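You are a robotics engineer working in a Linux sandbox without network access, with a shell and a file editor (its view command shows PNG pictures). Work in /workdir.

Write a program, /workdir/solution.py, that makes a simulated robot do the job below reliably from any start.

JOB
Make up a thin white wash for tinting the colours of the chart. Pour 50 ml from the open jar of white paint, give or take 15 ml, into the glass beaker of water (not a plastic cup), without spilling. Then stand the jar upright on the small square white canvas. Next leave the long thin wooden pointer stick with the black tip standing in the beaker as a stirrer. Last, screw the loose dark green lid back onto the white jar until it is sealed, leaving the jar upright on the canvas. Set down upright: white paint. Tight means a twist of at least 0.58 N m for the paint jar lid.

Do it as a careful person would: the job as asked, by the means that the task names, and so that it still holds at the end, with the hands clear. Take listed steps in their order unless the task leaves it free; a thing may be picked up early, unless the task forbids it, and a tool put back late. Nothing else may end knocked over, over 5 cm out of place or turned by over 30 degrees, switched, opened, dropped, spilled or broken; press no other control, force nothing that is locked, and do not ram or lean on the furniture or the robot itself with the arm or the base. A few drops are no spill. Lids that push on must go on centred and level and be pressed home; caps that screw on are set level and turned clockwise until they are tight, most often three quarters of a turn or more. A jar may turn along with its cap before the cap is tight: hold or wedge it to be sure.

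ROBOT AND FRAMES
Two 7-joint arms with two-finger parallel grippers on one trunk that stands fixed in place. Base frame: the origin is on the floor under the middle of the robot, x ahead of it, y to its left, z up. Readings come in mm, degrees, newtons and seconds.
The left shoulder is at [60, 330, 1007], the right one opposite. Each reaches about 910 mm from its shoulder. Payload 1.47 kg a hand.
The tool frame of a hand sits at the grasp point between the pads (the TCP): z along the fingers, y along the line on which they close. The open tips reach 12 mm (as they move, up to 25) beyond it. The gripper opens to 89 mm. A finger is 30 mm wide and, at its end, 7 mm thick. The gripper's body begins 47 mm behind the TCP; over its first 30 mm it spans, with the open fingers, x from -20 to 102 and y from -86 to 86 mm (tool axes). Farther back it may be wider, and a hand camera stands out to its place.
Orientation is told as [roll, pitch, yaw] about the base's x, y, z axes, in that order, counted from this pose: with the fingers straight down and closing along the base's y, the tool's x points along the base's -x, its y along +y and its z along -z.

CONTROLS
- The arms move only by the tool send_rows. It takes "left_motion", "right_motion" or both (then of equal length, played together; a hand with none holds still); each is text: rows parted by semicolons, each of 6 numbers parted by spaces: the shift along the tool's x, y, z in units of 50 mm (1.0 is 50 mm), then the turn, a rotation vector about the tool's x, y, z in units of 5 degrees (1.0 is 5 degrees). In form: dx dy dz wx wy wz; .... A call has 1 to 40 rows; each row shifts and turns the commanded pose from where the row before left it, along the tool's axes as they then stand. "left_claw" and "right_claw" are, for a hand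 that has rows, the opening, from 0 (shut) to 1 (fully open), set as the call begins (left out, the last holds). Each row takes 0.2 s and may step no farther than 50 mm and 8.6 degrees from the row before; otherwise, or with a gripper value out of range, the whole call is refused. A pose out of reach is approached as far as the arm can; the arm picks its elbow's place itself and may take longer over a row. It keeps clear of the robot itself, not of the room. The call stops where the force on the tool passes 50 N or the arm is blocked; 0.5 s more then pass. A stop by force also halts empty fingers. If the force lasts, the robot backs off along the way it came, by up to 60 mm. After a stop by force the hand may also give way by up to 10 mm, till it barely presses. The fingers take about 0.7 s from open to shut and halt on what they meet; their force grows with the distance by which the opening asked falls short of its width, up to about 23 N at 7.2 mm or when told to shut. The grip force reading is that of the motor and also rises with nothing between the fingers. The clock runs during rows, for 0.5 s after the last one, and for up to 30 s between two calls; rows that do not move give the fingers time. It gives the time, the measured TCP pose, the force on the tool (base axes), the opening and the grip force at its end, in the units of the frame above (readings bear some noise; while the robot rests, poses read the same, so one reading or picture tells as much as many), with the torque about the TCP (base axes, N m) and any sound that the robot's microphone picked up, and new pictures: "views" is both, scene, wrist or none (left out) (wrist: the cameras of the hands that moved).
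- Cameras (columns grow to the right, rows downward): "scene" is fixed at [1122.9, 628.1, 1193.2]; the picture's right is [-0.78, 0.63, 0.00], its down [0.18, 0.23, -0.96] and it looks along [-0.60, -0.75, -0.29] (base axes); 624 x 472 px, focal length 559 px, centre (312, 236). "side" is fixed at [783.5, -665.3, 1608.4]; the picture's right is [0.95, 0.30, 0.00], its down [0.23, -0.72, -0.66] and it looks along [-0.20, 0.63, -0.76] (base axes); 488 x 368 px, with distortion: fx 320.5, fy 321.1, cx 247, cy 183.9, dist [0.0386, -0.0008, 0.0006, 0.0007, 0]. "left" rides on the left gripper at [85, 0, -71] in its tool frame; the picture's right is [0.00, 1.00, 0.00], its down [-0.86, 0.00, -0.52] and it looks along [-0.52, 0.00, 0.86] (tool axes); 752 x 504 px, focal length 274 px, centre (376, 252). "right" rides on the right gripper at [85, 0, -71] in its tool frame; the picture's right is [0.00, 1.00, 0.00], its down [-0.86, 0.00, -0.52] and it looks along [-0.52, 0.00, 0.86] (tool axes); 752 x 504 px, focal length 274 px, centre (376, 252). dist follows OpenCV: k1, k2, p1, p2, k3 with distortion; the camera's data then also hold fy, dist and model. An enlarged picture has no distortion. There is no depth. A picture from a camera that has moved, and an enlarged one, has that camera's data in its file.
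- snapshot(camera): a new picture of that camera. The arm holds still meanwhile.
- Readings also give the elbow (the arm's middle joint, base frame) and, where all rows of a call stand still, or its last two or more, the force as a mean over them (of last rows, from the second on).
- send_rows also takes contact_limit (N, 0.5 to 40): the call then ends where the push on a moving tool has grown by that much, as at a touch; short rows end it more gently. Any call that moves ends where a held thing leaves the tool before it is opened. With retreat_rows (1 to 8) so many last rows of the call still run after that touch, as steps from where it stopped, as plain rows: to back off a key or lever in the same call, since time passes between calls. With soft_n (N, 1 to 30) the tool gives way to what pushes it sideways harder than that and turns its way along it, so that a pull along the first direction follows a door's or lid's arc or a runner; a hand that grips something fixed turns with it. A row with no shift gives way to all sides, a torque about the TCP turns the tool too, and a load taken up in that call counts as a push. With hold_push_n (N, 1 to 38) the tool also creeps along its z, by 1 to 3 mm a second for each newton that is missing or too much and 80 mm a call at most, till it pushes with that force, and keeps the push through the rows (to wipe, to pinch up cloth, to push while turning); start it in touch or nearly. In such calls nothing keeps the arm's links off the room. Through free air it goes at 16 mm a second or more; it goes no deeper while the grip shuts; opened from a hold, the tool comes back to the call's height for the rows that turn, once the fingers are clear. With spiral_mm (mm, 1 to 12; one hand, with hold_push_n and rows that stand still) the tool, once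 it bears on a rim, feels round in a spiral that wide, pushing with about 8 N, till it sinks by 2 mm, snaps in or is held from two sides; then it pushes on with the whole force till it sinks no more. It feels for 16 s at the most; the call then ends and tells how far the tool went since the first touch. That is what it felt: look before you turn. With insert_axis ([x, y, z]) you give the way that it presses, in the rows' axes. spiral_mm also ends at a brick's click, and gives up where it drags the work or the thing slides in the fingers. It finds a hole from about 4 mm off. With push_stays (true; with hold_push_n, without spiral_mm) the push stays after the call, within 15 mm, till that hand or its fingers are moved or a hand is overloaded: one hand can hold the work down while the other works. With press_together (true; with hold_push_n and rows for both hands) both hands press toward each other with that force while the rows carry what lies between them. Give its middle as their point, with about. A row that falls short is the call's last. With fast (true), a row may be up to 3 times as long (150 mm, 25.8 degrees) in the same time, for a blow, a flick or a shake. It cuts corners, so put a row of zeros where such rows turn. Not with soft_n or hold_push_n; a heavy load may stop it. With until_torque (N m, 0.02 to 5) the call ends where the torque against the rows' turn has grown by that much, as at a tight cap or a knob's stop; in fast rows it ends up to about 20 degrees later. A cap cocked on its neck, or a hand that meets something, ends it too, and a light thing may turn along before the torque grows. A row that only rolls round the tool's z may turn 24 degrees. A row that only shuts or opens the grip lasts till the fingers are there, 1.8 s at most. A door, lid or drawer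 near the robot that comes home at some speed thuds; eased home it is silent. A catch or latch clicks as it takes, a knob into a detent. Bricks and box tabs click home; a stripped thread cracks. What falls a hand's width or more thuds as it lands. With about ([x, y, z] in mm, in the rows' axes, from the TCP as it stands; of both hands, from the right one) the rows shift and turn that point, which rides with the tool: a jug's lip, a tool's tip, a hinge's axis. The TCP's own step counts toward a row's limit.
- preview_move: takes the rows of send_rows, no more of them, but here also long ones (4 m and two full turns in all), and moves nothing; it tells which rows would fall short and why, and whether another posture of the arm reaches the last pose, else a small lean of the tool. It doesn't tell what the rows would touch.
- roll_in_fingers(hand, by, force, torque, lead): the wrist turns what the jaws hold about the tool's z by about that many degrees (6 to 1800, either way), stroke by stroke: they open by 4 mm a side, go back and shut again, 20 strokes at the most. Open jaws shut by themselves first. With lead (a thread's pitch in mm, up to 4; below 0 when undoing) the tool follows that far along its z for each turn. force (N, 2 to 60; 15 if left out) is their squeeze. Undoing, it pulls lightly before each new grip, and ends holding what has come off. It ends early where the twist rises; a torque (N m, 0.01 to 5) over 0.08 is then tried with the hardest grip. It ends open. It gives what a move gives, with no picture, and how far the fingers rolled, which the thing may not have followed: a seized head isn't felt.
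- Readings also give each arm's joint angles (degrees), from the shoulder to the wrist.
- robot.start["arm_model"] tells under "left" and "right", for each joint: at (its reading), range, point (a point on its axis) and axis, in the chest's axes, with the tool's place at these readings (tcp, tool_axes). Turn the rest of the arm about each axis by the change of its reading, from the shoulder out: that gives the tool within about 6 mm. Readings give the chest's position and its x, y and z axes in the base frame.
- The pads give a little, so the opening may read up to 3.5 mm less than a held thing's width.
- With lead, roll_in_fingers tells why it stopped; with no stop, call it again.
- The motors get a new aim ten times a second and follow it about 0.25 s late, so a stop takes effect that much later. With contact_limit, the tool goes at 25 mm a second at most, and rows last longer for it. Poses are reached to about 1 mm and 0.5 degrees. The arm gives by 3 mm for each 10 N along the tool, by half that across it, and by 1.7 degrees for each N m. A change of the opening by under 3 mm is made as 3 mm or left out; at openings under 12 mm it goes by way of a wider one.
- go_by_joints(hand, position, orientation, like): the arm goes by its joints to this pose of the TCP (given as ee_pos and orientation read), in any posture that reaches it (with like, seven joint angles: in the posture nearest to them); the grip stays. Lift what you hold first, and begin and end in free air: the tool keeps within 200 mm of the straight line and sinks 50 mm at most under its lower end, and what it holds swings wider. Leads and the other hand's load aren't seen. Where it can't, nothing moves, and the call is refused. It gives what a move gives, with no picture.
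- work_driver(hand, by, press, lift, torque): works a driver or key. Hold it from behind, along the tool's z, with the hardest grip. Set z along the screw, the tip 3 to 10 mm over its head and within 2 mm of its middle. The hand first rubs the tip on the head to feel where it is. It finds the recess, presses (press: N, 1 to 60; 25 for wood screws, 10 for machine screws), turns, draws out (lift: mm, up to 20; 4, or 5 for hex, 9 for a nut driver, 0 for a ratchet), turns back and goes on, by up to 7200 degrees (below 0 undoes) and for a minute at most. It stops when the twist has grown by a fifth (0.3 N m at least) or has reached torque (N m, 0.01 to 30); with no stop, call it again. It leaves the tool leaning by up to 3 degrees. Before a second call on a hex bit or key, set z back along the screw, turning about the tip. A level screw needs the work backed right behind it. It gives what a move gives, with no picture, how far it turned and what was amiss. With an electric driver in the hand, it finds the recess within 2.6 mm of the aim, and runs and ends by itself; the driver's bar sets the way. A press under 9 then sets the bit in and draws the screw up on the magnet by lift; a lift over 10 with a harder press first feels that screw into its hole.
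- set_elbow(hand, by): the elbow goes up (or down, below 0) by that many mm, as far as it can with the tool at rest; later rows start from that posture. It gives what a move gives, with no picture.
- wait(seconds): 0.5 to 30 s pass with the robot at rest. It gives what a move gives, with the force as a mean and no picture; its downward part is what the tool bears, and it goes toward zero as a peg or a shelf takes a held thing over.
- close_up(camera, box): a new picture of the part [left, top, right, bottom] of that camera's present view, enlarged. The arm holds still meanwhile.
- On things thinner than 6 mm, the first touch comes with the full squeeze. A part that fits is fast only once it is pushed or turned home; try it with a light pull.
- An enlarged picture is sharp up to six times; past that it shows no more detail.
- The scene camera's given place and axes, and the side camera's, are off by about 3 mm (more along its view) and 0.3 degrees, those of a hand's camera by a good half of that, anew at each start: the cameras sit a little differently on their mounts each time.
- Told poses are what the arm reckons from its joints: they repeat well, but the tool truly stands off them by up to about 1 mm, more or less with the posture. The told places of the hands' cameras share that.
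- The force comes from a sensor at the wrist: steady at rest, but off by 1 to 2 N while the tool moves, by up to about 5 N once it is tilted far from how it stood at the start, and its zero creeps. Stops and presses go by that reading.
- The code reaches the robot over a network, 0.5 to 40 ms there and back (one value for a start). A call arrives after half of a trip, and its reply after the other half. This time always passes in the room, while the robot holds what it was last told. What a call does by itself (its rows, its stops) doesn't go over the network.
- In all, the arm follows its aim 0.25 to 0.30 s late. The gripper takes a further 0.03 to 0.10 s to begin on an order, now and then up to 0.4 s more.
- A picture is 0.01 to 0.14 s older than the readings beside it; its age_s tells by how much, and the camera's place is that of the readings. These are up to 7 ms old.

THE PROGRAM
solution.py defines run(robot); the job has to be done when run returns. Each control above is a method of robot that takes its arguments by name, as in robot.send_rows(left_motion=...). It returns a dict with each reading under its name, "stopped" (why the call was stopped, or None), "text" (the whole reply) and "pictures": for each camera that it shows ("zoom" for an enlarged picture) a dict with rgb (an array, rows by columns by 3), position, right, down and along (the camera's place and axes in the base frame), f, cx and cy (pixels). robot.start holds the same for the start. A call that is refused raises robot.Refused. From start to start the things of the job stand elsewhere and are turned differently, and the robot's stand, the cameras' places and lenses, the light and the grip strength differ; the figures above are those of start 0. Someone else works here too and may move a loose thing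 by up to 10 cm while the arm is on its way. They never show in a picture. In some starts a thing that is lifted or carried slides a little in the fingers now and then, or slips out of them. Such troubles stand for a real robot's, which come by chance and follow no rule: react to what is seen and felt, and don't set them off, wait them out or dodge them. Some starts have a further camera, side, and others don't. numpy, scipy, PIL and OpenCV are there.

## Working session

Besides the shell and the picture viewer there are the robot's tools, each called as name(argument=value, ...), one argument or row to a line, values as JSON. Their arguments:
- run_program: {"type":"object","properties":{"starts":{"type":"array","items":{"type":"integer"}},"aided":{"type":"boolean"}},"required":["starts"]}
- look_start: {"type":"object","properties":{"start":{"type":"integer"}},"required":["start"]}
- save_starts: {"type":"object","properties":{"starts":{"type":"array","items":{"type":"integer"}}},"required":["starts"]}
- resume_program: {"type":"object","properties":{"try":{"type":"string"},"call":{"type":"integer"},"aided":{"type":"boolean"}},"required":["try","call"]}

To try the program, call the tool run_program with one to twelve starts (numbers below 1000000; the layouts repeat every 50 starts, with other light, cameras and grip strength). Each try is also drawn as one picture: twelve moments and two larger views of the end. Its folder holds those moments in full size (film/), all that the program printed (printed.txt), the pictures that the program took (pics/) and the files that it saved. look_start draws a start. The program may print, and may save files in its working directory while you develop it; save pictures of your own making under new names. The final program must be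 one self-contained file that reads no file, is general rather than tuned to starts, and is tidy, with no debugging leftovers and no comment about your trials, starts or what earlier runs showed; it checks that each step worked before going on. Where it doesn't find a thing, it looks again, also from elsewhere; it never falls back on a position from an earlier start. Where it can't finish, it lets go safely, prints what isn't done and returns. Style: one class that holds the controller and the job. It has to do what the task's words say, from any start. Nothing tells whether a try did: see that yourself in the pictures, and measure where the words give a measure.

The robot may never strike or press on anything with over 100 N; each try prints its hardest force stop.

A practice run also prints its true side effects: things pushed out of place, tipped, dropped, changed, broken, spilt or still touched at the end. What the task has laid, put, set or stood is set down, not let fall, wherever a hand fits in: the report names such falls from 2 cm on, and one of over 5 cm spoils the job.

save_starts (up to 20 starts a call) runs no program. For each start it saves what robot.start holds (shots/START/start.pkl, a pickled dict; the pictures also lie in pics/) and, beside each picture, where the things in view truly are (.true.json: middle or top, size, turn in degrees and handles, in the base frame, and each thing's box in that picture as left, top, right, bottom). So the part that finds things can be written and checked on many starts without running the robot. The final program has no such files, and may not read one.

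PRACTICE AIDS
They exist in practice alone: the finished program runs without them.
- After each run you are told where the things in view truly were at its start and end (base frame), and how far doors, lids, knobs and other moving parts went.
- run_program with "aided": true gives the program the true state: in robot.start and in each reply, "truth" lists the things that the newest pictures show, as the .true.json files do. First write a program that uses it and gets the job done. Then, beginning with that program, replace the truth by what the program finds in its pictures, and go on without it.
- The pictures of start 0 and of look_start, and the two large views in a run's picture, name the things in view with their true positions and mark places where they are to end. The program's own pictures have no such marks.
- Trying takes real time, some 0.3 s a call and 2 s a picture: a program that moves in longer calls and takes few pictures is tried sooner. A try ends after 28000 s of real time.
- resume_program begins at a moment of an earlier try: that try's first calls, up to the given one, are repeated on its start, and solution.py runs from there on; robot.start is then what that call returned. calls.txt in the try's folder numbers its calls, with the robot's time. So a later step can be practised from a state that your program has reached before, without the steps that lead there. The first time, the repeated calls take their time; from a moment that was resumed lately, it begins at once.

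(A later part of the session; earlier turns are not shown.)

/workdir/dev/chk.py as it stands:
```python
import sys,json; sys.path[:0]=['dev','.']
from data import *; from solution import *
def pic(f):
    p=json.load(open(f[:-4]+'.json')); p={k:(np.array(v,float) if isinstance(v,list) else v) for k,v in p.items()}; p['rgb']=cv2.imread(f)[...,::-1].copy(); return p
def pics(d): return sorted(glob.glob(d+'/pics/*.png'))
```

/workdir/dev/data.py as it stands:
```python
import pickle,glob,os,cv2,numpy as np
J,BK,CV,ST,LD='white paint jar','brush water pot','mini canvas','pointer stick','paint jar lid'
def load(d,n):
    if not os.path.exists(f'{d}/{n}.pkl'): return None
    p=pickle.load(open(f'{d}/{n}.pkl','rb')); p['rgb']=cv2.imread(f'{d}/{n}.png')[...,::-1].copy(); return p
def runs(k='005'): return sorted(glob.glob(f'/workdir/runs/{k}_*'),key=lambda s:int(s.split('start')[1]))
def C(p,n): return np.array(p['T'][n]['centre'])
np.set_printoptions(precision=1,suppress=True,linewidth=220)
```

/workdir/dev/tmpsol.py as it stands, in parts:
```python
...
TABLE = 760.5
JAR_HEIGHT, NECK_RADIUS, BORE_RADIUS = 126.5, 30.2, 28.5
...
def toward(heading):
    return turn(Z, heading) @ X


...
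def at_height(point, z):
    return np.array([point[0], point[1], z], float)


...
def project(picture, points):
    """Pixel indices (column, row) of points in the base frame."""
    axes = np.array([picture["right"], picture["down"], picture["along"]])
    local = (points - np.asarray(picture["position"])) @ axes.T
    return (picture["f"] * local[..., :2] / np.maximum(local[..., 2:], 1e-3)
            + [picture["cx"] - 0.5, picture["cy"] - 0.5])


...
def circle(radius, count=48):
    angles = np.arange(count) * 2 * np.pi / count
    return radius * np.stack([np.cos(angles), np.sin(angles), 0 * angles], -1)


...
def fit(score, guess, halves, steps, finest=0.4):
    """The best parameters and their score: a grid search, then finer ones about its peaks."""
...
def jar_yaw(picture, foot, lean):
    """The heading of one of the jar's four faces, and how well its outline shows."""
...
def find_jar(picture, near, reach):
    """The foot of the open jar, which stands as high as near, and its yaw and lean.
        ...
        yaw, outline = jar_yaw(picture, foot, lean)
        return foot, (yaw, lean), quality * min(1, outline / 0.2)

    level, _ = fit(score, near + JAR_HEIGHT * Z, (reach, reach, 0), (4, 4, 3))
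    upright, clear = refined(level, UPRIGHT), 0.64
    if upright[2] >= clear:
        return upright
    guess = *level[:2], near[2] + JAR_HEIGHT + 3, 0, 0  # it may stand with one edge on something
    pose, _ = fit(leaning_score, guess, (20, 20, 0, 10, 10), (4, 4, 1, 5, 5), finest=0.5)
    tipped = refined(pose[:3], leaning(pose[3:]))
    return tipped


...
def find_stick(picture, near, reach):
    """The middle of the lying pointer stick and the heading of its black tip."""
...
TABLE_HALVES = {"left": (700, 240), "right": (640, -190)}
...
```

View /workdir/v/a.png

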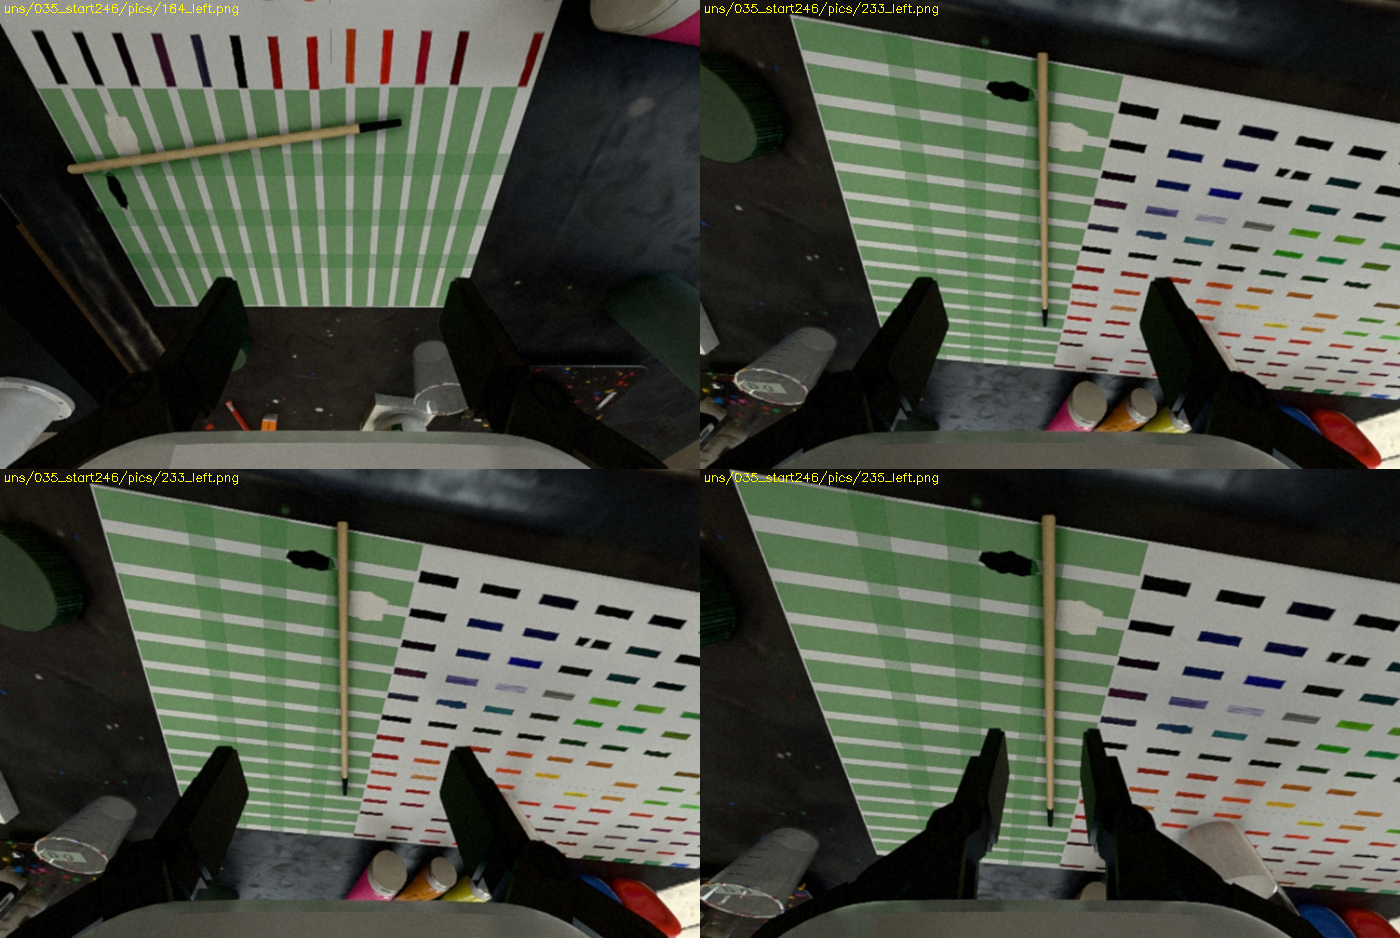

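```bash
cd /workdir; sed -i 's/(20, 20, 0, 10, 10), (4, 4, 1, 5, 5)/(20, 20, 3, 10, 10), (4, 4, 3, 5, 5)/' dev/tmpsol.py; cat > dev/j5.py <<'E'
exec(open('dev/chk.py').read())
import tmpsol
for n in '035 038 041 044 048 050 060 076 101 125'.split():
    P=pic(f'runs/035_start268/pics/{n}_zoom.png')
    ft,(y,L),q=tmpsol.find_jar(P,np.array([737,143,TABLE]),24)
    m=ft+JAR_HEIGHT*L[:,2]
    r=fit(partial(mouth_support,P,axes=L),m+3*Z,(4,4,8),(1,1,1))
    print(n,ft,y,np.degrees(L[:2,2]),round(q,2),'ring',r[0][2]-TABLE-JAR_HEIGHT,round(r[1],2),'outline',round(jar_yaw(P,ft,L)[1],2))
area=at_height(TABLE_HALVES['left'],TABLE); ims=[]
for f in pics('runs/035_start246')[36:]:
    P=pic(f)
    if P['position'][2]>1150 and P['position'][1]>0 and 130<int(os.path.basename(f)[:3])<234:
        h,w=P['rgb'].shape[:2]; ray=P['along']+P['right']*(w/2-P['cx'])/P['f']+P['down']*(h/2-P['cy'])/P['f']
        c=P['position']+ray*(TABLE-P['position'][2])/ray[2]
        r=find_stick(P,area,200); print(f[-13:],np.round(P['position']),np.round(c),round(P['f']),r[0],r[1],round(r[2],2))
        if r[2]>0.6 and len(ims)<4:
            im=P['rgb'][...,::-1].copy()
            for s in (-1,1): cv2.circle(im,tuple(project(P,r[0]+s*134*toward(r[1])).astype(int)),8,(0,0,255),2)
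            ims.append(cv2.resize(im,(700,470)))
cv2.imwrite('v/a.png',np.hstack(ims[:2]))
E
python3 dev/j5.py
```

```text
035 [734.9 150.  760.5] 0.0 [ 3.1 -7.5] 0.64 ring -2.268723908912193 0.64 outline 0.23
038 [732.8 142.5 760.5] 87.0 [ 1.2 -8.7] 0.68 ring 5.747977859915636 0.68 outline 0.25
041 [734.  151.5 760.5] 0.0 [ 3.7 -7.5] 0.76 ring -6.8507541196539705 0.76 outline 0.22
044 [732.8 145.4 760.5] 0.0 [ 1.2 -9.3] 0.71 ring 4.780680017791838 0.71 outline 0.33
048 [735.4 144.2 760.5] 0.0 [ 0.6 -8.7] 0.74 ring 4.770292549330179 0.74 outline 0.29
050 [752.  148.7 760.5] 0.0 [-1.2 -9.9] 0.26 ring -0.7014654774097835 0.48 outline 0.11
060 [734.9 141.5 760.5] 0.0 [ 1.9 -6.2] 0.6 ring -1.3192003367809093 0.62 outline 0.24
076 [747.6 148.  760.5] 3.0 [-0.6 -9.9] 0.26 ring 1.3207689771988953 0.53 outline 0.12
101 [747.4 148.  760.5] 3.0 [-0.6 -9.9] 0.28 ring 1.5707689771988953 0.52 outline 0.12
125 [748.7 146.6 760.5] 3.0 [-1.2 -9.3] 0.28 ring 1.2806800177918376 0.52 outline 0.12
/131_zoom.png [ 480.  250. 1190.] [733. 239. 760.] 424 [623.   19.  764.5] -91.75 0.59
/132_zoom.png [ 480.  250. 1190.] [667. 306. 760.] 602 [507.2  98.8 764.5] 7.75 0.56
/134_zoom.png [ 521.  250. 1189.] [700. 321. 760.] 448 [508.1  96.4 764.5] 8.25 0.56
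/140_zoom.png [ 481.  250. 1191.] [704. 240. 760.] 591 [577.   62.5 764.5] -90.25 0.59
/141_zoom.png [ 481.  250. 1191.] [581.  61. 760.] 646 [651.   42.  764.5] 91.0 0.72
/142_zoom.png [ 481.  250. 1191.] [682. 241. 760.] 349 [598.5  17.5 764.5] -89.75 0.63
/143_zoom.png [ 481.  250. 1191.] [603.  15. 760.] 653 [598.5  33.  764.5] -89.75 0.6
/153_zoom.png [ 480.  250. 1190.] [733. 239. 760.] 423 [506.7  99.8 764.5] 7.25 0.56
/154_zoom.png [ 481.  250. 1190.] [668. 306. 760.] 602 [508.2  99.8 764.5] 7.25 0.56
/156_zoom.png [ 521.  250. 1190.] [700. 322. 760.] 448 [507.6  97.4 764.5] 7.75 0.56
/162_zoom.png [ 480.  250. 1190.] [704. 240. 760.] 591 [576.5  63.5 764.5] -90.0 0.59
/163_zoom.png [ 480.  250. 1190.] [581.  62. 760.] 646 [551.   81.  764.5] 91.0 0.68
/172_zoom.png [ 481.  250. 1190.] [733. 240. 760.] 423 [626.   82.  764.5] 91.0 0.64
/173_zoom.png [ 481.  250. 1190.] [668. 307. 760.] 604 [506.7  98.8 764.5] 7.75 0.56
/175_zoom.png [ 521.  250. 1189.] [701. 322. 760.] 449 [507.6  96.9 764.5] 7.75 0.56
/181_zoom.png [ 480.  250. 1190.] [705. 242. 760.] 591 [577.   84.  764.5] 89.75 0.59
/182_zoom.png [ 480.  250. 1190.] [581.  83. 760.] 646 [598.5  21.  764.5] -89.75 0.68
/191_zoom.png [ 481.  251. 1190.] [733. 240. 760.] 424 [547.   48.  764.5] 90.0 0.56
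/192_zoom.png [ 481.  251. 1190.] [668. 307. 760.] 604 [506.7  99.3 764.5] 7.75 0.56
/194_zoom.png [ 522.  251. 1189.] [700. 322. 760.] 448 [507.1  96.4 764.5] 8.0 0.56
/200_zoom.png [ 481.  250. 1190.] [704. 241. 760.] 591 [651.1  42.5 764.5] -91.0 0.58
/201_zoom.png [ 481.  250. 1190.] [657.  41. 760.] 672 [671.5  39.5 764.5] 89.25 0.58
/202_zoom.png [ 481.  250. 1190.] [680. 241. 760.] 349 [602.5  20.  764.5] -91.0 0.63
/203_zoom.png [ 481.  250. 1190.] [607.  18. 760.] 656 [598.5  21.  764.5] -89.75 0.65
/212_zoom.png [ 481.  250. 1190.] [733. 239. 760.] 424 [598.   17.5 764.5] -89.75 0.66
/213_zoom.png [ 481.  250. 1190.] [667. 307. 760.] 604 [506.2  99.3 764.5] 7.25 0.56
/215_zoom.png [ 521.  250. 1189.] [699. 322. 760.] 448 [507.6  96.9 764.5] 8.0 0.56
/221_zoom.png [ 481.  250. 1190.] [705. 241. 760.] 591 [551.5  34.5 764.5] 90.5 0.6
/222_zoom.png [ 481.  250. 1190.] [556.  33. 760.] 638 [622.5  23.5 764.5] -89.75 0.66
/223_zoom.png [ 481.  250. 1190.] [680. 241. 760.] 349 [512.6  99.3 764.5] 7.5 0.58
/224_zoom.png [ 481.  250. 1190.] [517.  98. 760.] 626 [600.   32.5 764.5] -92.0 0.58
/226_zoom.png [ 551.   92. 1190.] [704. 241. 760.] 572 [604.   36.  764.5] -90.25 0.64
/227_zoom.png [ 551.   92. 1190.] [608.  37. 760.] 632 [509.7  98.8 764.5] 7.75 0.69
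/229_zoom.png [ 551.   92. 1190.] [703. 174. 760.] 317 [508.2  98.3 764.5] 8.0 0.94
/230_zoom.png [ 551.   92. 1190.] [511.  99. 760.] 599 [507.7  98.3 764.5] 8.0 1.0
```

View /workdir/v/a.png

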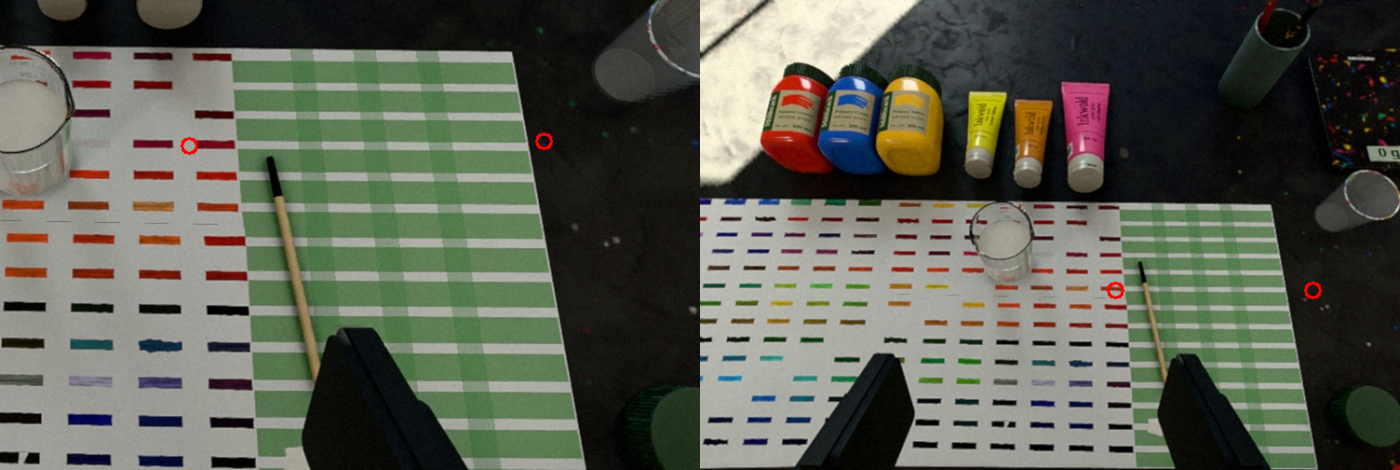

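```bash
cd /workdir; cmp solution.py dev/final_v7.py && echo same; wc -l solution.py dev/*.py | tail -30; ls
```

```text
same
    18 dev/reach4.py
    15 dev/s1.py
    10 dev/s2.py
     9 dev/s3.py
    11 dev/s4.py
    16 dev/s5.py
    10 dev/s6.py
     4 dev/s7.py
    13 dev/sdata.py
    12 dev/sm.py
     7 dev/t.py
    10 dev/t2.py
  1225 dev/tmpsol.py
    14 dev/truth.py
    17 dev/tv.py
    16 dev/tv2.py
    20 dev/tv3.py
    20 dev/tv4.py
    14 dev/tv5.py
    30 dev/tv6.py
    37 dev/tv7.py
    22 dev/tv8.py
    16 dev/tv9.py
   336 dev/vis.py
    71 dev/vis0.py
   326 dev/vis_v3.py
   321 dev/vis_v6.py
    77 dev/wbase.py
     5 dev/wtail.py
 16165 total
dev
pics
runs
shots
solution.py
start0
v
```

```bash
cd /workdir; sed -n 1,520p dev/job.py
```

```text
# --------------------------------------------------------------------- job

OTHER = {"left": "right", "right": "left"}
LOOKOUTS = {"left": [(470, 250, 1080), (540, 90, 1080)],
            "right": [(450, -330, 1080), (540, -150, 1080)]}
SIDE_POSTS = {"left": ((680, 110, 1070), facing(-70, 42)), "right": ((450, -520, 1080), facing(30, 42))}
STIRRER_POSTS = {"left": ((540, 250, 1080), facing(0, 30)), "right": ((620, -120, 1080), facing(55, 45))}
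TABLE_HALVES = {"left": (700, 240), "right": (640, -190)}
FINDERS = {"jar": (find_jar, 0.45), "beaker": (find_beaker, 0.33),  # finder, least score
           "canvas": (find_canvas, 0.45), "canvas under the jar": (fit_canvas, 0.3),
           "stick": (find_stick, 0.66), "lid": (find_lid, 0.36)}
MID_HEIGHTS = {"jar": 75, "beaker": 50}

DOSE, DOSE_TOLERANCE = 50.0, 15.0
SEALED_TORQUE, AIMED_TORQUE = 0.58, 0.76
JAR_DIP, JAR_GRIP_HEIGHT = 24.0, 58.0
HELD_JAR_AXES = facing(0, JAR_DIP).T
HELD_MOUTH = HELD_JAR_AXES @ [8, 0, JAR_HEIGHT - JAR_GRIP_HEIGHT]
TILTS = 0, 20, 30, 40, 50, 60, 70, 80, 90
LIP_OVER_RIM = 160, 145, 115, 95, 76, 58, 38, 25, 22
STICK_GRIP = 170.0  # from the black tip
HELD_TIP = np.array([-STICK_GRIP, 0, 22])
GRIPPER_FOOTPRINT = (-35, -65), (102, 65)  # corners, in the tool frame
FINGERTIP_CORNER = np.array([-15.0, 0, 24])
JAR_REACH = {"right": 680, "left": 920}  # to turn the lid from above, to hold from the side
LEVEL_REACH = 886
CLEAR_HEIGHT = 950.0
TURNING_ROOM = 150.0  # from the jar, for a hand that points down
FREE_SPOT = np.array([570.0, 90, TABLE])  # with room all round for the stick
MEETING = np.array([560.0, 0, 1030])  # where one hand passes the lid to the other
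CLOSED_HEIGHT = JAR_HEIGHT + 4
TRIES = 5


class WhiteWash:
    """Controls the two arms and does the job. A step that goes wrong raises RuntimeError."""

    def __init__(self, robot):
        self.robot = robot
        self.readings = dict(robot.start)
        self.chain = {hand: arm_chain(robot.start, hand) for hand in OTHER}
        self.shoulder = {hand: self.chain[hand]["points"][0] for hand in OTHER}
        self.aim = {hand: self.pose(hand) for hand in OTHER}
        self.camera = {hand: in_tool_frame(robot.start["pictures"][hand], *self.pose(hand))
                       for hand in OTHER}
        self.trail = {hand: [] for hand in OTHER}  # the poses by which a held thing came
        self.mouth = HELD_MOUTH  # of the held jar, in the tool frame
        self.tilt = 0.0
        self.water = None
        self.poured = 0.0
        self.canvas_home = None  # where it lay, once it has been drawn nearer
        self.jar = self.jar_heading = None  # once it stands on the canvas
        self.lid_turn = self.lid_torque = 0.0

    # ---- motion

    def call(self, control, **arguments):
        reply = getattr(self.robot, control)(**arguments)
        self.readings.update(reply)
        return reply

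    def pose(self, hand):
        angles = Rotation.from_euler("xyz", self.readings[hand + "_orientation"], degrees=True)
        return np.array(self.readings[hand + "_ee_pos"], float), angles.as_matrix() @ FINGERS_DOWN

    def width(self, hand):
        return self.readings[hand + "_gripper_width"]

    def miss(self, hand, place, axes):
        """How far the tool is from a pose, with a degree counted as 1.5 mm."""
        reached, tool = self.pose(hand)
        return max(np.linalg.norm(reached - place), 1.5 * angle_between(tool, axes))

    def follow(self, hand, poses, claw=None, rest=0, **options):
        """Takes the tool through poses. True if the touch or twist asked for ended that early."""
        place, axes = self.aim[hand]
        rows = []
        for next_place, next_axes in poses:
            spin = Rotation.from_matrix(axes.T @ next_axes).as_rotvec(degrees=True)
            row = np.r_[axes.T @ (next_place - place) / 50, spin / 5]
            rows.append(" ".join(f"{value:.5f}" for value in row))
            place, axes = next_place, next_axes
        rows += ["0 0 0 0 0 0"] * rest
        if claw is not None:
            options[hand + "_claw"] = claw
        stopped = None
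        while rows and not stopped:
            options[hand + "_motion"], rows = ";".join(rows[:40]), rows[40:]
            stopped = self.call("send_rows", **options)["stopped"]
        astray = stopped or self.miss(hand, place, axes) > 2.2
        self.aim[hand] = self.pose(hand) if astray else (place, axes)
        feeling = "contact_limit" in options or "until_torque" in options
        if stopped and (not feeling or "left the tool" in stopped):
            raise RuntimeError(stopped)
        return bool(stopped)

    def line(self, hand, place, axes, step, eased=False):
        """Poses on the straight way to a pose, at most step apart."""
        start, tool = self.aim[hand]
        spin = Rotation.from_matrix(tool.T @ axes).as_rotvec()
        count = int(np.ceil(max(1, np.linalg.norm(place - start) / step, angle_between(tool, axes) / 6)))
        strides = [0.3, 0.7, *[1] * (count - 2), 0.7, 0.3] if eased and count > 1 else [1] * count
        return [(start + share * (place - start), tool @ Rotation.from_rotvec(share * spin).as_matrix())
                for share in np.cumsum(strides) / count]

    def move(self, hand, place, axes, step=35, **options):
        for _ in range(2):
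            self.follow(hand, self.line(hand, place, axes, step, eased=True), **options)
            if self.miss(hand, place, axes) <= 2.2:
                return
        if self.miss(hand, place, axes) > 12:
            raise RuntimeError(f"the {hand} hand cannot reach {np.round(place)}")

    def lower(self, hand, place, axes, force=4.0):
        """Feels its way to a pose. True if something was touched on the way."""
        return self.follow(hand, self.line(hand, place, axes, 2.5), contact_limit=force)

    def travel(self, hand, place, axes):
        """Takes an empty hand to a pose in free air, into a posture that keeps the elbow up."""
        place = np.array(place, float)
        if self.miss(hand, place, axes) < 2:
            return
        joints = inverse_kinematics(self.chain[hand], place, axes)
        posture = {} if joints is None else {"like": joints.tolist()}
        angles = Rotation.from_matrix(axes @ FINGERS_DOWN).as_euler("xyz", degrees=True)
        stopped = self.call("go_by_joints", hand=hand, position=place.tolist(),
                            orientation=angles.tolist(), **posture)["stopped"]
        self.aim[hand] = self.pose(hand) if stopped else (place, axes)
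        if stopped:
            raise RuntimeError(stopped)

    def park(self, hand):
        self.travel(hand, LOOKOUTS[hand][0], facing(0, 45))

    def load(self, hand):
        return -self.call("wait", seconds=0.6)[hand + "_mean force"][2]

    # ---- holding

    def grasp(self, hand, thing, least, most):
        self.follow(hand, [], claw=0, rest=1)
        if not least <= self.width(hand) <= most:
            raise RuntimeError(f"the {hand} fingers did not close on the {thing}")

    def carry(self, hand, place, axes, step=25):
        width = self.width(hand)
        self.trail[hand].append(self.aim[hand])
        self.move(hand, place, axes, step)
        if self.width(hand) < width - 4:
            raise RuntimeError(f"the {hand} hand's load has slipped")

    def swing(self, hand, heading):
        """Turns a hand that points down to a heading, the way round that its wrist allows."""
        place, axes = self.aim[hand]
        arm = heading_of(place - self.shoulder[hand])
        wrist = np.sign(self.shoulder[hand][1]) * self.readings[hand + "_joint angles"][6]
        start = wrist + wrap(heading_of(axes[:, 0]) - arm - wrist)
        for angle in np.linspace(start, wrap(heading - arm), 3)[1:]:
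            self.carry(hand, place, facing(arm + angle, 90))

    def release(self, hand):
        self.follow(hand, [], claw=1, rest=1)
        self.trail[hand] = []

    def withdraw(self, hand):
        """Opens the hand and takes it back, up and to its lookout."""
        self.release(hand)
        place, axes = self.aim[hand]
        if place[2] < CLEAR_HEIGHT:
            back, away = place - 60 * axes[:, 2], place - 100 * axes[:, 2]
            for stop in (back, at_height(away, max(away[2], CLEAR_HEIGHT))):
                self.follow(hand, self.line(hand, stop, axes, 30, eased=True))
        self.park(hand)

    def retrace(self, hand):
        """Carries the hand's load back to above the pose where it was taken, and returns that pose."""
        trail = self.trail[hand]
        while len(trail) > 1:
            self.move(hand, *trail.pop(), step=25)
        return trail[0]

    def put_back(self, hand):
        """Returns what the hand still holds by the way that it came, and withdraws."""
        if self.trail[hand] and self.width(hand) > 3:
            place, axes = self.retrace(hand)
            self.lower(hand, place - 4 * Z, axes)
        self.withdraw(hand)

    def lay_down(self, hand, spot, heading):
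        """Sets down at a new spot what the hand holds from above, and withdraws."""
        self.swing(hand, heading)
        self.trail[hand] = [(place, facing(heading, 90))
                            for place in (spot, spot + 24 * Z, at_height(spot, CLEAR_HEIGHT))]
        self.put_back(hand)

    # ---- looking

    def look(self, hand, middle=None, radius=None):
        """The hand's picture, enlarged on a ball about middle if one is given."""
        if middle is not None:
            camera, (place, axes) = self.camera[hand], self.pose(hand)
            local = axes.T @ (middle - place)
            half = radius * pixels_per_mm(camera, local)
            corners = np.clip(project(camera, local) + [[-half], [half]], 0, camera["rgb"].shape[1::-1])
            if 16 < np.ptp(corners, axis=0).min() < 440:
                box = corners.astype(int).ravel().tolist()
                return dict(self.call("close_up", camera=hand, box=box)["pictures"]["zoom"])
        return dict(self.call("snapshot", camera=hand)["pictures"][hand])

    def sight(self, thing, hand, near, radius, reach):
        """The thing's place and turn if the hand sees it within reach of near, else None."""
        finder, least = FINDERS[thing]
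        middle = near + MID_HEIGHTS.get(thing, 0) * Z
        place, turned, score = finder(self.look(hand, middle, radius), near, reach)
        return (place, turned) if score >= least and apart(place, near) <= reach else None

    def search(self, thing, first_hand, height=TABLE):
        """Looks the table over for a thing, from two places with each free hand."""
        for hand in (first_hand, OTHER[first_hand]):
            if self.trail[hand]:
                continue
            area, rise = at_height(TABLE_HALVES[hand], height), MID_HEIGHTS.get(thing, 0)
            for lookout, reach in product(LOOKOUTS[hand], (200, 360)):
                self.travel(hand, lookout, facing(0, 45))
                picture = self.look(hand, area + rise * Z, reach + rise)
                seen = self.sight(thing, hand, FINDERS[thing][0](picture, area, reach)[0], 170, 70)
                if seen:
                    break
            self.park(hand)
            if seen:
                return seen
        raise RuntimeError(f"the {thing} is nowhere to be seen")

    def confirm(self, thing, hand, near, radius):
        seen = self.sight(thing, hand, near, radius, 24)
        if not seen:
            raise RuntimeError(f"the {thing} is not where it should be")
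        return seen

    # ---- the jar

    def jar_pose(self, foot, heading, lean=UPRIGHT):
        axes = lean @ facing(heading, JAR_DIP)
        return foot + JAR_HEIGHT * lean[:, 2] - axes @ self.mouth, axes

    def jar_face(self, hand, foot, yaw):
        """The heading by which the hand comes most easily square to one of the jar's faces."""
        ahead = 0.7 * heading_of(foot - self.shoulder[hand])
        return ahead + wrap(yaw - ahead, 90)

    def reaches_jar(self, hand, foot, heading):
        """True if the hand gets there with a little to spare and its elbow above the shoulder."""
        farthest = self.jar_pose(foot + 8 * toward(heading) - 10 * Z, heading)
        joints = inverse_kinematics(self.chain[hand], *farthest)
        return joints is not None and joints[1] < 85

    def track_mouth(self, hand):
        """Follows the jar as it slides in the fingers."""
        picture = in_tool_frame(self.look(hand), *self.pose(hand))
        mouth, score = fit_held_mouth(picture, HELD_MOUTH, HELD_JAR_AXES)
        if score < 0.34:
            raise RuntimeError("the jar does not stand straight between the fingers")
        if np.linalg.norm(mouth - self.mouth) > 3:
            self.mouth = mouth
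        if np.linalg.norm(mouth - HELD_MOUTH) > 24:
            raise RuntimeError("the jar has slid too far down in the fingers")

    def lift_jar(self, hand, foot, yaw, height):
        """Lifts the jar by two of its faces, and returns its weight."""
        self.mouth = HELD_MOUTH
        place, axes = self.jar_pose(foot, self.jar_face(hand, foot, yaw))
        self.travel(hand, place - 100 * axes[:, 2] + 70 * Z, axes)
        foot, (yaw, _) = self.confirm("jar", hand, foot, 130)
        ahead = heading_of(axes[:, 2])
        heading = ahead + wrap(yaw - ahead, 90)
        place, axes = self.jar_pose(foot, heading)
        self.move(hand, place - 90 * axes[:, 2], axes)
        foot, (_, lean) = self.confirm("jar", hand, foot, 85)
        place, axes = self.jar_pose(foot, heading, lean)
        self.move(hand, place - 65 * axes[:, 2], axes)
        self.move(hand, place, axes, step=20)
        self.track_mouth(hand)
        tare = self.load(hand)
        self.grasp(hand, "jar", 69, 79)
        self.carry(hand, place + height * Z, lean.T @ axes, step=18)
        weight = self.load(hand) - tare
        self.track_mouth(hand)
        return weight

    def offer_jar(self, giver, foot, yaw):
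        """Stands the jar anew, turned or drawn nearer just so far that both hands reach it."""
        for shift, new_yaw in product((0, 30, 60, 90), (0, -15, 15, -30, 30)):
            spot = foot + limited(at_height(MEETING, TABLE) - foot, shift)
            headings = {hand: self.jar_face(hand, spot, new_yaw) for hand in OTHER}
            if all(self.reaches_jar(hand, spot + 15 * X, headings[hand]) for hand in OTHER):
                break
        else:
            raise RuntimeError("there is no spot near the jar that both hands reach")
        self.lift_jar(giver, foot, yaw, 45)
        self.trail[giver] = [self.jar_pose(spot + height * Z, headings[giver]) for height in (0, 40)]
        self.put_back(giver)

    def take_jar(self, hand):
        """Finds and lifts the jar, and returns its weight."""
        foot, (yaw, _) = self.search("jar", "right")
        if not self.reaches_jar(hand, foot, self.jar_face(hand, foot, yaw)):
            self.offer_jar(OTHER[hand], foot, yaw)
            foot, (yaw, _) = self.search("jar", "right")
        return self.lift_jar(hand, foot, yaw, 130)

    def set_jar_down(self, hand):
        """Stands the jar where it came from, or beside that if something is in the way there."""
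        place, _ = self.retrace(hand)
        above, axes = self.aim[hand]
        for aside in (0 * X, -80 * X, 80 * Y):
            self.move(hand, above + aside, axes, step=25)
            self.lower(hand, place + aside - 4 * Z, axes)
            self.track_mouth(hand)
            if (self.aim[hand][0] + axes @ self.mouth)[2] < TABLE + JAR_HEIGHT + 11:
                self.withdraw(hand)
                return
            self.move(hand, above + aside, axes, step=25)
        raise RuntimeError("there is no bare spot to set the jar down")

    # ---- step 1: pour

    def pouring_pose(self, beaker, tilt):
        """The left tool's pose with the jar tipped to the right and its lip over the beaker."""
        heading = heading_of(beaker + 70 * Y - self.shoulder["left"]) - 6
        way = toward(heading - 80)
        axes = turn(np.cross(Z, way), tilt) @ facing(heading, JAR_DIP)
        lip = self.mouth + NECK_RADIUS * HELD_JAR_AXES @ toward(-80)
        height = BEAKER_HEIGHT + np.interp(tilt, TILTS, LIP_OVER_RIM)
        return beaker + height * Z - 8 * way - axes @ lip, axes

    def tip_jar(self, beaker, tilt, pace, rest=0):
        tilts = np.linspace(self.tilt, tilt, int(abs(tilt - self.tilt) / pace) + 2)[1:]
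        self.tilt = tilt
        self.follow("left", [self.pouring_pose(beaker, each) for each in tilts], rest=rest)

    def watch_beaker(self, beaker):
        """Brings the right camera low beside the beaker, and returns the beaker's place."""
        shoulder = self.shoulder["right"]
        heading = heading_of(beaker - shoulder)
        post = shoulder + min(800, apart(beaker, shoulder) - 230) * toward(heading)
        self.travel("right", at_height(post, 980), facing(heading, 25))
        seen, _ = self.confirm("beaker", "right", beaker, 120)
        self.move("right", at_height(post, 835), facing(heading, 20))
        return seen if apart(seen, beaker) > 10 else (seen + beaker) / 2

    def view_beaker(self, beaker):
        picture = self.look("right", beaker + 63 * Z, 72)
        if find_beaker(picture, beaker, 12)[2] < FINDERS["beaker"][1]:
            raise RuntimeError("the beaker is no longer under the jar")
        return picture

    def dose(self, beaker, weight):
        """Tips the jar little by little till the level in the beaker has risen by the dose."""
        dry_tilt = np.clip(70 - 11 * (weight - 2.1), 45, 68)
        self.tip_jar(beaker, dry_tilt - 4, 5)
        self.tip_jar(beaker, dry_tilt, 1.5)
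        before = self.view_beaker(beaker)
        rim = fit_rim(before, beaker)
        if self.water is None:
            self.water = read_level(before, None, rim, 28, 52)

        def measure(at_least):
            low = self.water + max(at_least, 0) / ML_PER_MM - 1
            level = read_level(self.view_beaker(beaker), before, rim, low, self.water + 24)
            return (level - self.water) * ML_PER_MM

        while self.poured < DOSE - 7 and self.tilt < min(dry_tilt + 14, 100):
            self.track_mouth("left")
            self.tip_jar(beaker, self.tilt + np.clip((DOSE - 3 - self.poured) / 14, 0.3, 1.99), 1, rest=1)
            earlier, self.poured = self.poured, measure(self.poured)
            if self.poured < earlier + 2 or self.poured < 5:
                dry_tilt += 2
        self.tip_jar(beaker, self.tilt - 12, 4, rest=3)
        self.track_mouth("left")
        self.tip_jar(beaker, 0, 6, rest=8)
        self.poured = measure(0)

    def pour_paint(self):
        if self.poured < DOSE - 10:
            beaker, _ = self.search("beaker", "left")
            weight = self.take_jar("left")
            place, axes = self.pouring_pose(beaker, 0)
            self.carry("left", place + [-60, 50, 0], axes)
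            beaker = self.watch_beaker(beaker)
            self.track_mouth("left")
            self.carry("left", *self.pouring_pose(beaker, 0))
            self.track_mouth("left")
            self.move("left", *self.pouring_pose(beaker, 0))
            self.view_beaker(beaker)
            try:
                self.dose(beaker, weight)
            finally:
                if self.tilt:
                    self.tip_jar(beaker, 0, 5)
            self.withdraw("right")
        if self.poured < DOSE - 10:
            raise RuntimeError(f"only {self.poured:.0f} ml of paint are in the beaker")

    # ---- step 2: the jar onto the canvas

    def shortfall(self, place):
        """The shift that brings a jar at this place within reach of both hands."""
        shift = np.zeros(3)
        for hand, reach in JAR_REACH.items():
            out = at_height(place + shift - self.shoulder[hand], 0)
            shift += limited(out, reach) - out
        return shift

    def draw_canvas(self, canvas):
        """Slides the canvas under the right fingertips till both hands reach it."""
        shift, arm = self.shortfall(canvas), heading_of(canvas - self.shoulder["right"])
        way, axes = shift / np.linalg.norm(shift), facing(arm, 55)
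        self.travel("right", canvas - 60 * toward(arm) + 150 * Z, axes)
        canvas, _ = self.confirm("canvas", "right", canvas, 120)
        touch = canvas + 15 * way - axes @ FINGERTIP_CORNER
        self.move("right", touch + 12 * Z, axes, claw=0.45)
        if not self.lower("right", touch - 8 * Z, axes):
            raise RuntimeError("the fingers did not meet the canvas")
        if self.canvas_home is None:
            self.canvas_home = canvas
        end = self.aim["right"][0] + shift + 12 * way
        self.follow("right", self.line("right", end, axes, 5),
                    hold_push_n=4, insert_axis=(axes.T @ -Z).tolist())
        self.move("right", end + 30 * Z, axes)
        self.withdraw("right")

    def stand_jar(self):
        for _ in range(3):
            canvas, _ = self.search("canvas", "right", CANVAS_TOP)
            foot = canvas + self.shortfall(canvas)
            if apart(foot, canvas) <= 14:
                break
            self.draw_canvas(canvas)
        else:
            raise RuntimeError("the canvas does not come within reach")
        heading = heading_of(foot - self.shoulder["left"]) + 9  # as the left hand will hold it
        hand = "left"
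        if not (self.trail[hand] and self.reaches_jar(hand, foot, heading)):
            if self.trail[hand]:
                self.set_jar_down(hand)
            hand = "right"
            self.take_jar(hand)
        self.carry(hand, *self.jar_pose(foot + 120 * Z, heading))

        watcher = OTHER[hand]
        self.travel(watcher, *SIDE_POSTS[watcher])
        self.track_mouth(hand)
        seen = self.confirm("canvas", watcher, canvas, 130)
        self.move(hand, *self.jar_pose(foot + 22 * Z, heading), step=20)
        if canvas_support(self.look(watcher, canvas, 130), *seen) < 0.3 \
                or not self.lower(hand, *self.jar_pose(foot - 8 * Z, heading)):
            self.move(hand, *self.jar_pose(foot + 120 * Z, heading), step=20)
            raise RuntimeError("the canvas is not under the jar")
        self.withdraw(hand)
        self.park(watcher)
        self.jar, self.jar_heading = self.confirm("jar", "right", foot, 130)[0], heading

    # ---- step 3: the stirrer

    def has_room(self, place, axes, beaker):
        """True if the left hand, pointing down, gets to this pose clear of the beaker and the jar."""
        offsets = (np.array([beaker, self.jar]) - place) @ axes[:, :2]
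        gaps = np.linalg.norm(offsets - np.clip(offsets, *GRIPPER_FOOTPRINT), axis=1)
        farther = place + 12 * toward(heading_of(place - self.shoulder["left"]))
        return gaps.min() > 45 and inverse_kinematics(self.chain["left"], farther, axes) is not None

    def lift_stick(self, beaker):
        """Lifts the stick near its middle or else by an end. Returns how far from the tip."""
        def pose(height):
            place = middle + (STICK_LENGTH / 2 - grip) * toward(yaw)
            return at_height(place, TABLE + height), facing(heading_of(place - middle), 90)

        middle, yaw = self.search("stick", "left")
        for grip in (STICK_GRIP, 20, STICK_LENGTH - 20):
            if self.has_room(*pose(21), beaker):
                break
        else:
            raise RuntimeError("the hand cannot get at the stick")
        self.travel("left", *pose(140))
        middle, yaw = self.confirm("stick", "left", middle, 250)
        self.move("left", *pose(100), claw=0.4)
        self.confirm("stick", "left", middle, 250)
        self.move("left", *pose(34))
        self.lower("left", *pose(21))
        self.move("left", *pose(self.aim["left"][0][2] - TABLE + 2.5))
        self.grasp("left", "stick", 4, 10)
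        self.carry("left", *pose(CLEAR_HEIGHT - TABLE))
        return grip

    def take_stick(self, beaker):
        """Gets the stick into the left hand, laying it down anew if only an end could be had."""
        for _ in range(2):
            if self.lift_stick(beaker) == STICK_GRIP:
                return
            self.lay_down("left", FREE_SPOT + [0, 110, 24], 90)
        raise RuntimeError("there is no room to take the stick near its middle")

    def stirrer_stands(self, beaker):
        """Looks from two sides, since a stick that leans toward the camera hardly shows."""
        for hand, post in STIRRER_POSTS.items():
            self.travel(hand, *post)
            support = stirrer_support(self.look(hand, beaker + 130 * Z, 180), beaker)
            self.park(hand)
            if support > 0.6:
                return True
        return False

    def beaker_past_stick(self, beaker):
        """The beaker's place, seen by the right hand where the held stick hides it from the left."""
        seen = self.sight("beaker", "left", beaker, 110, 24)
        if not seen:
            self.travel("right", *STIRRER_POSTS["right"])
            seen = self.confirm("beaker", "right", beaker, 110)
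```

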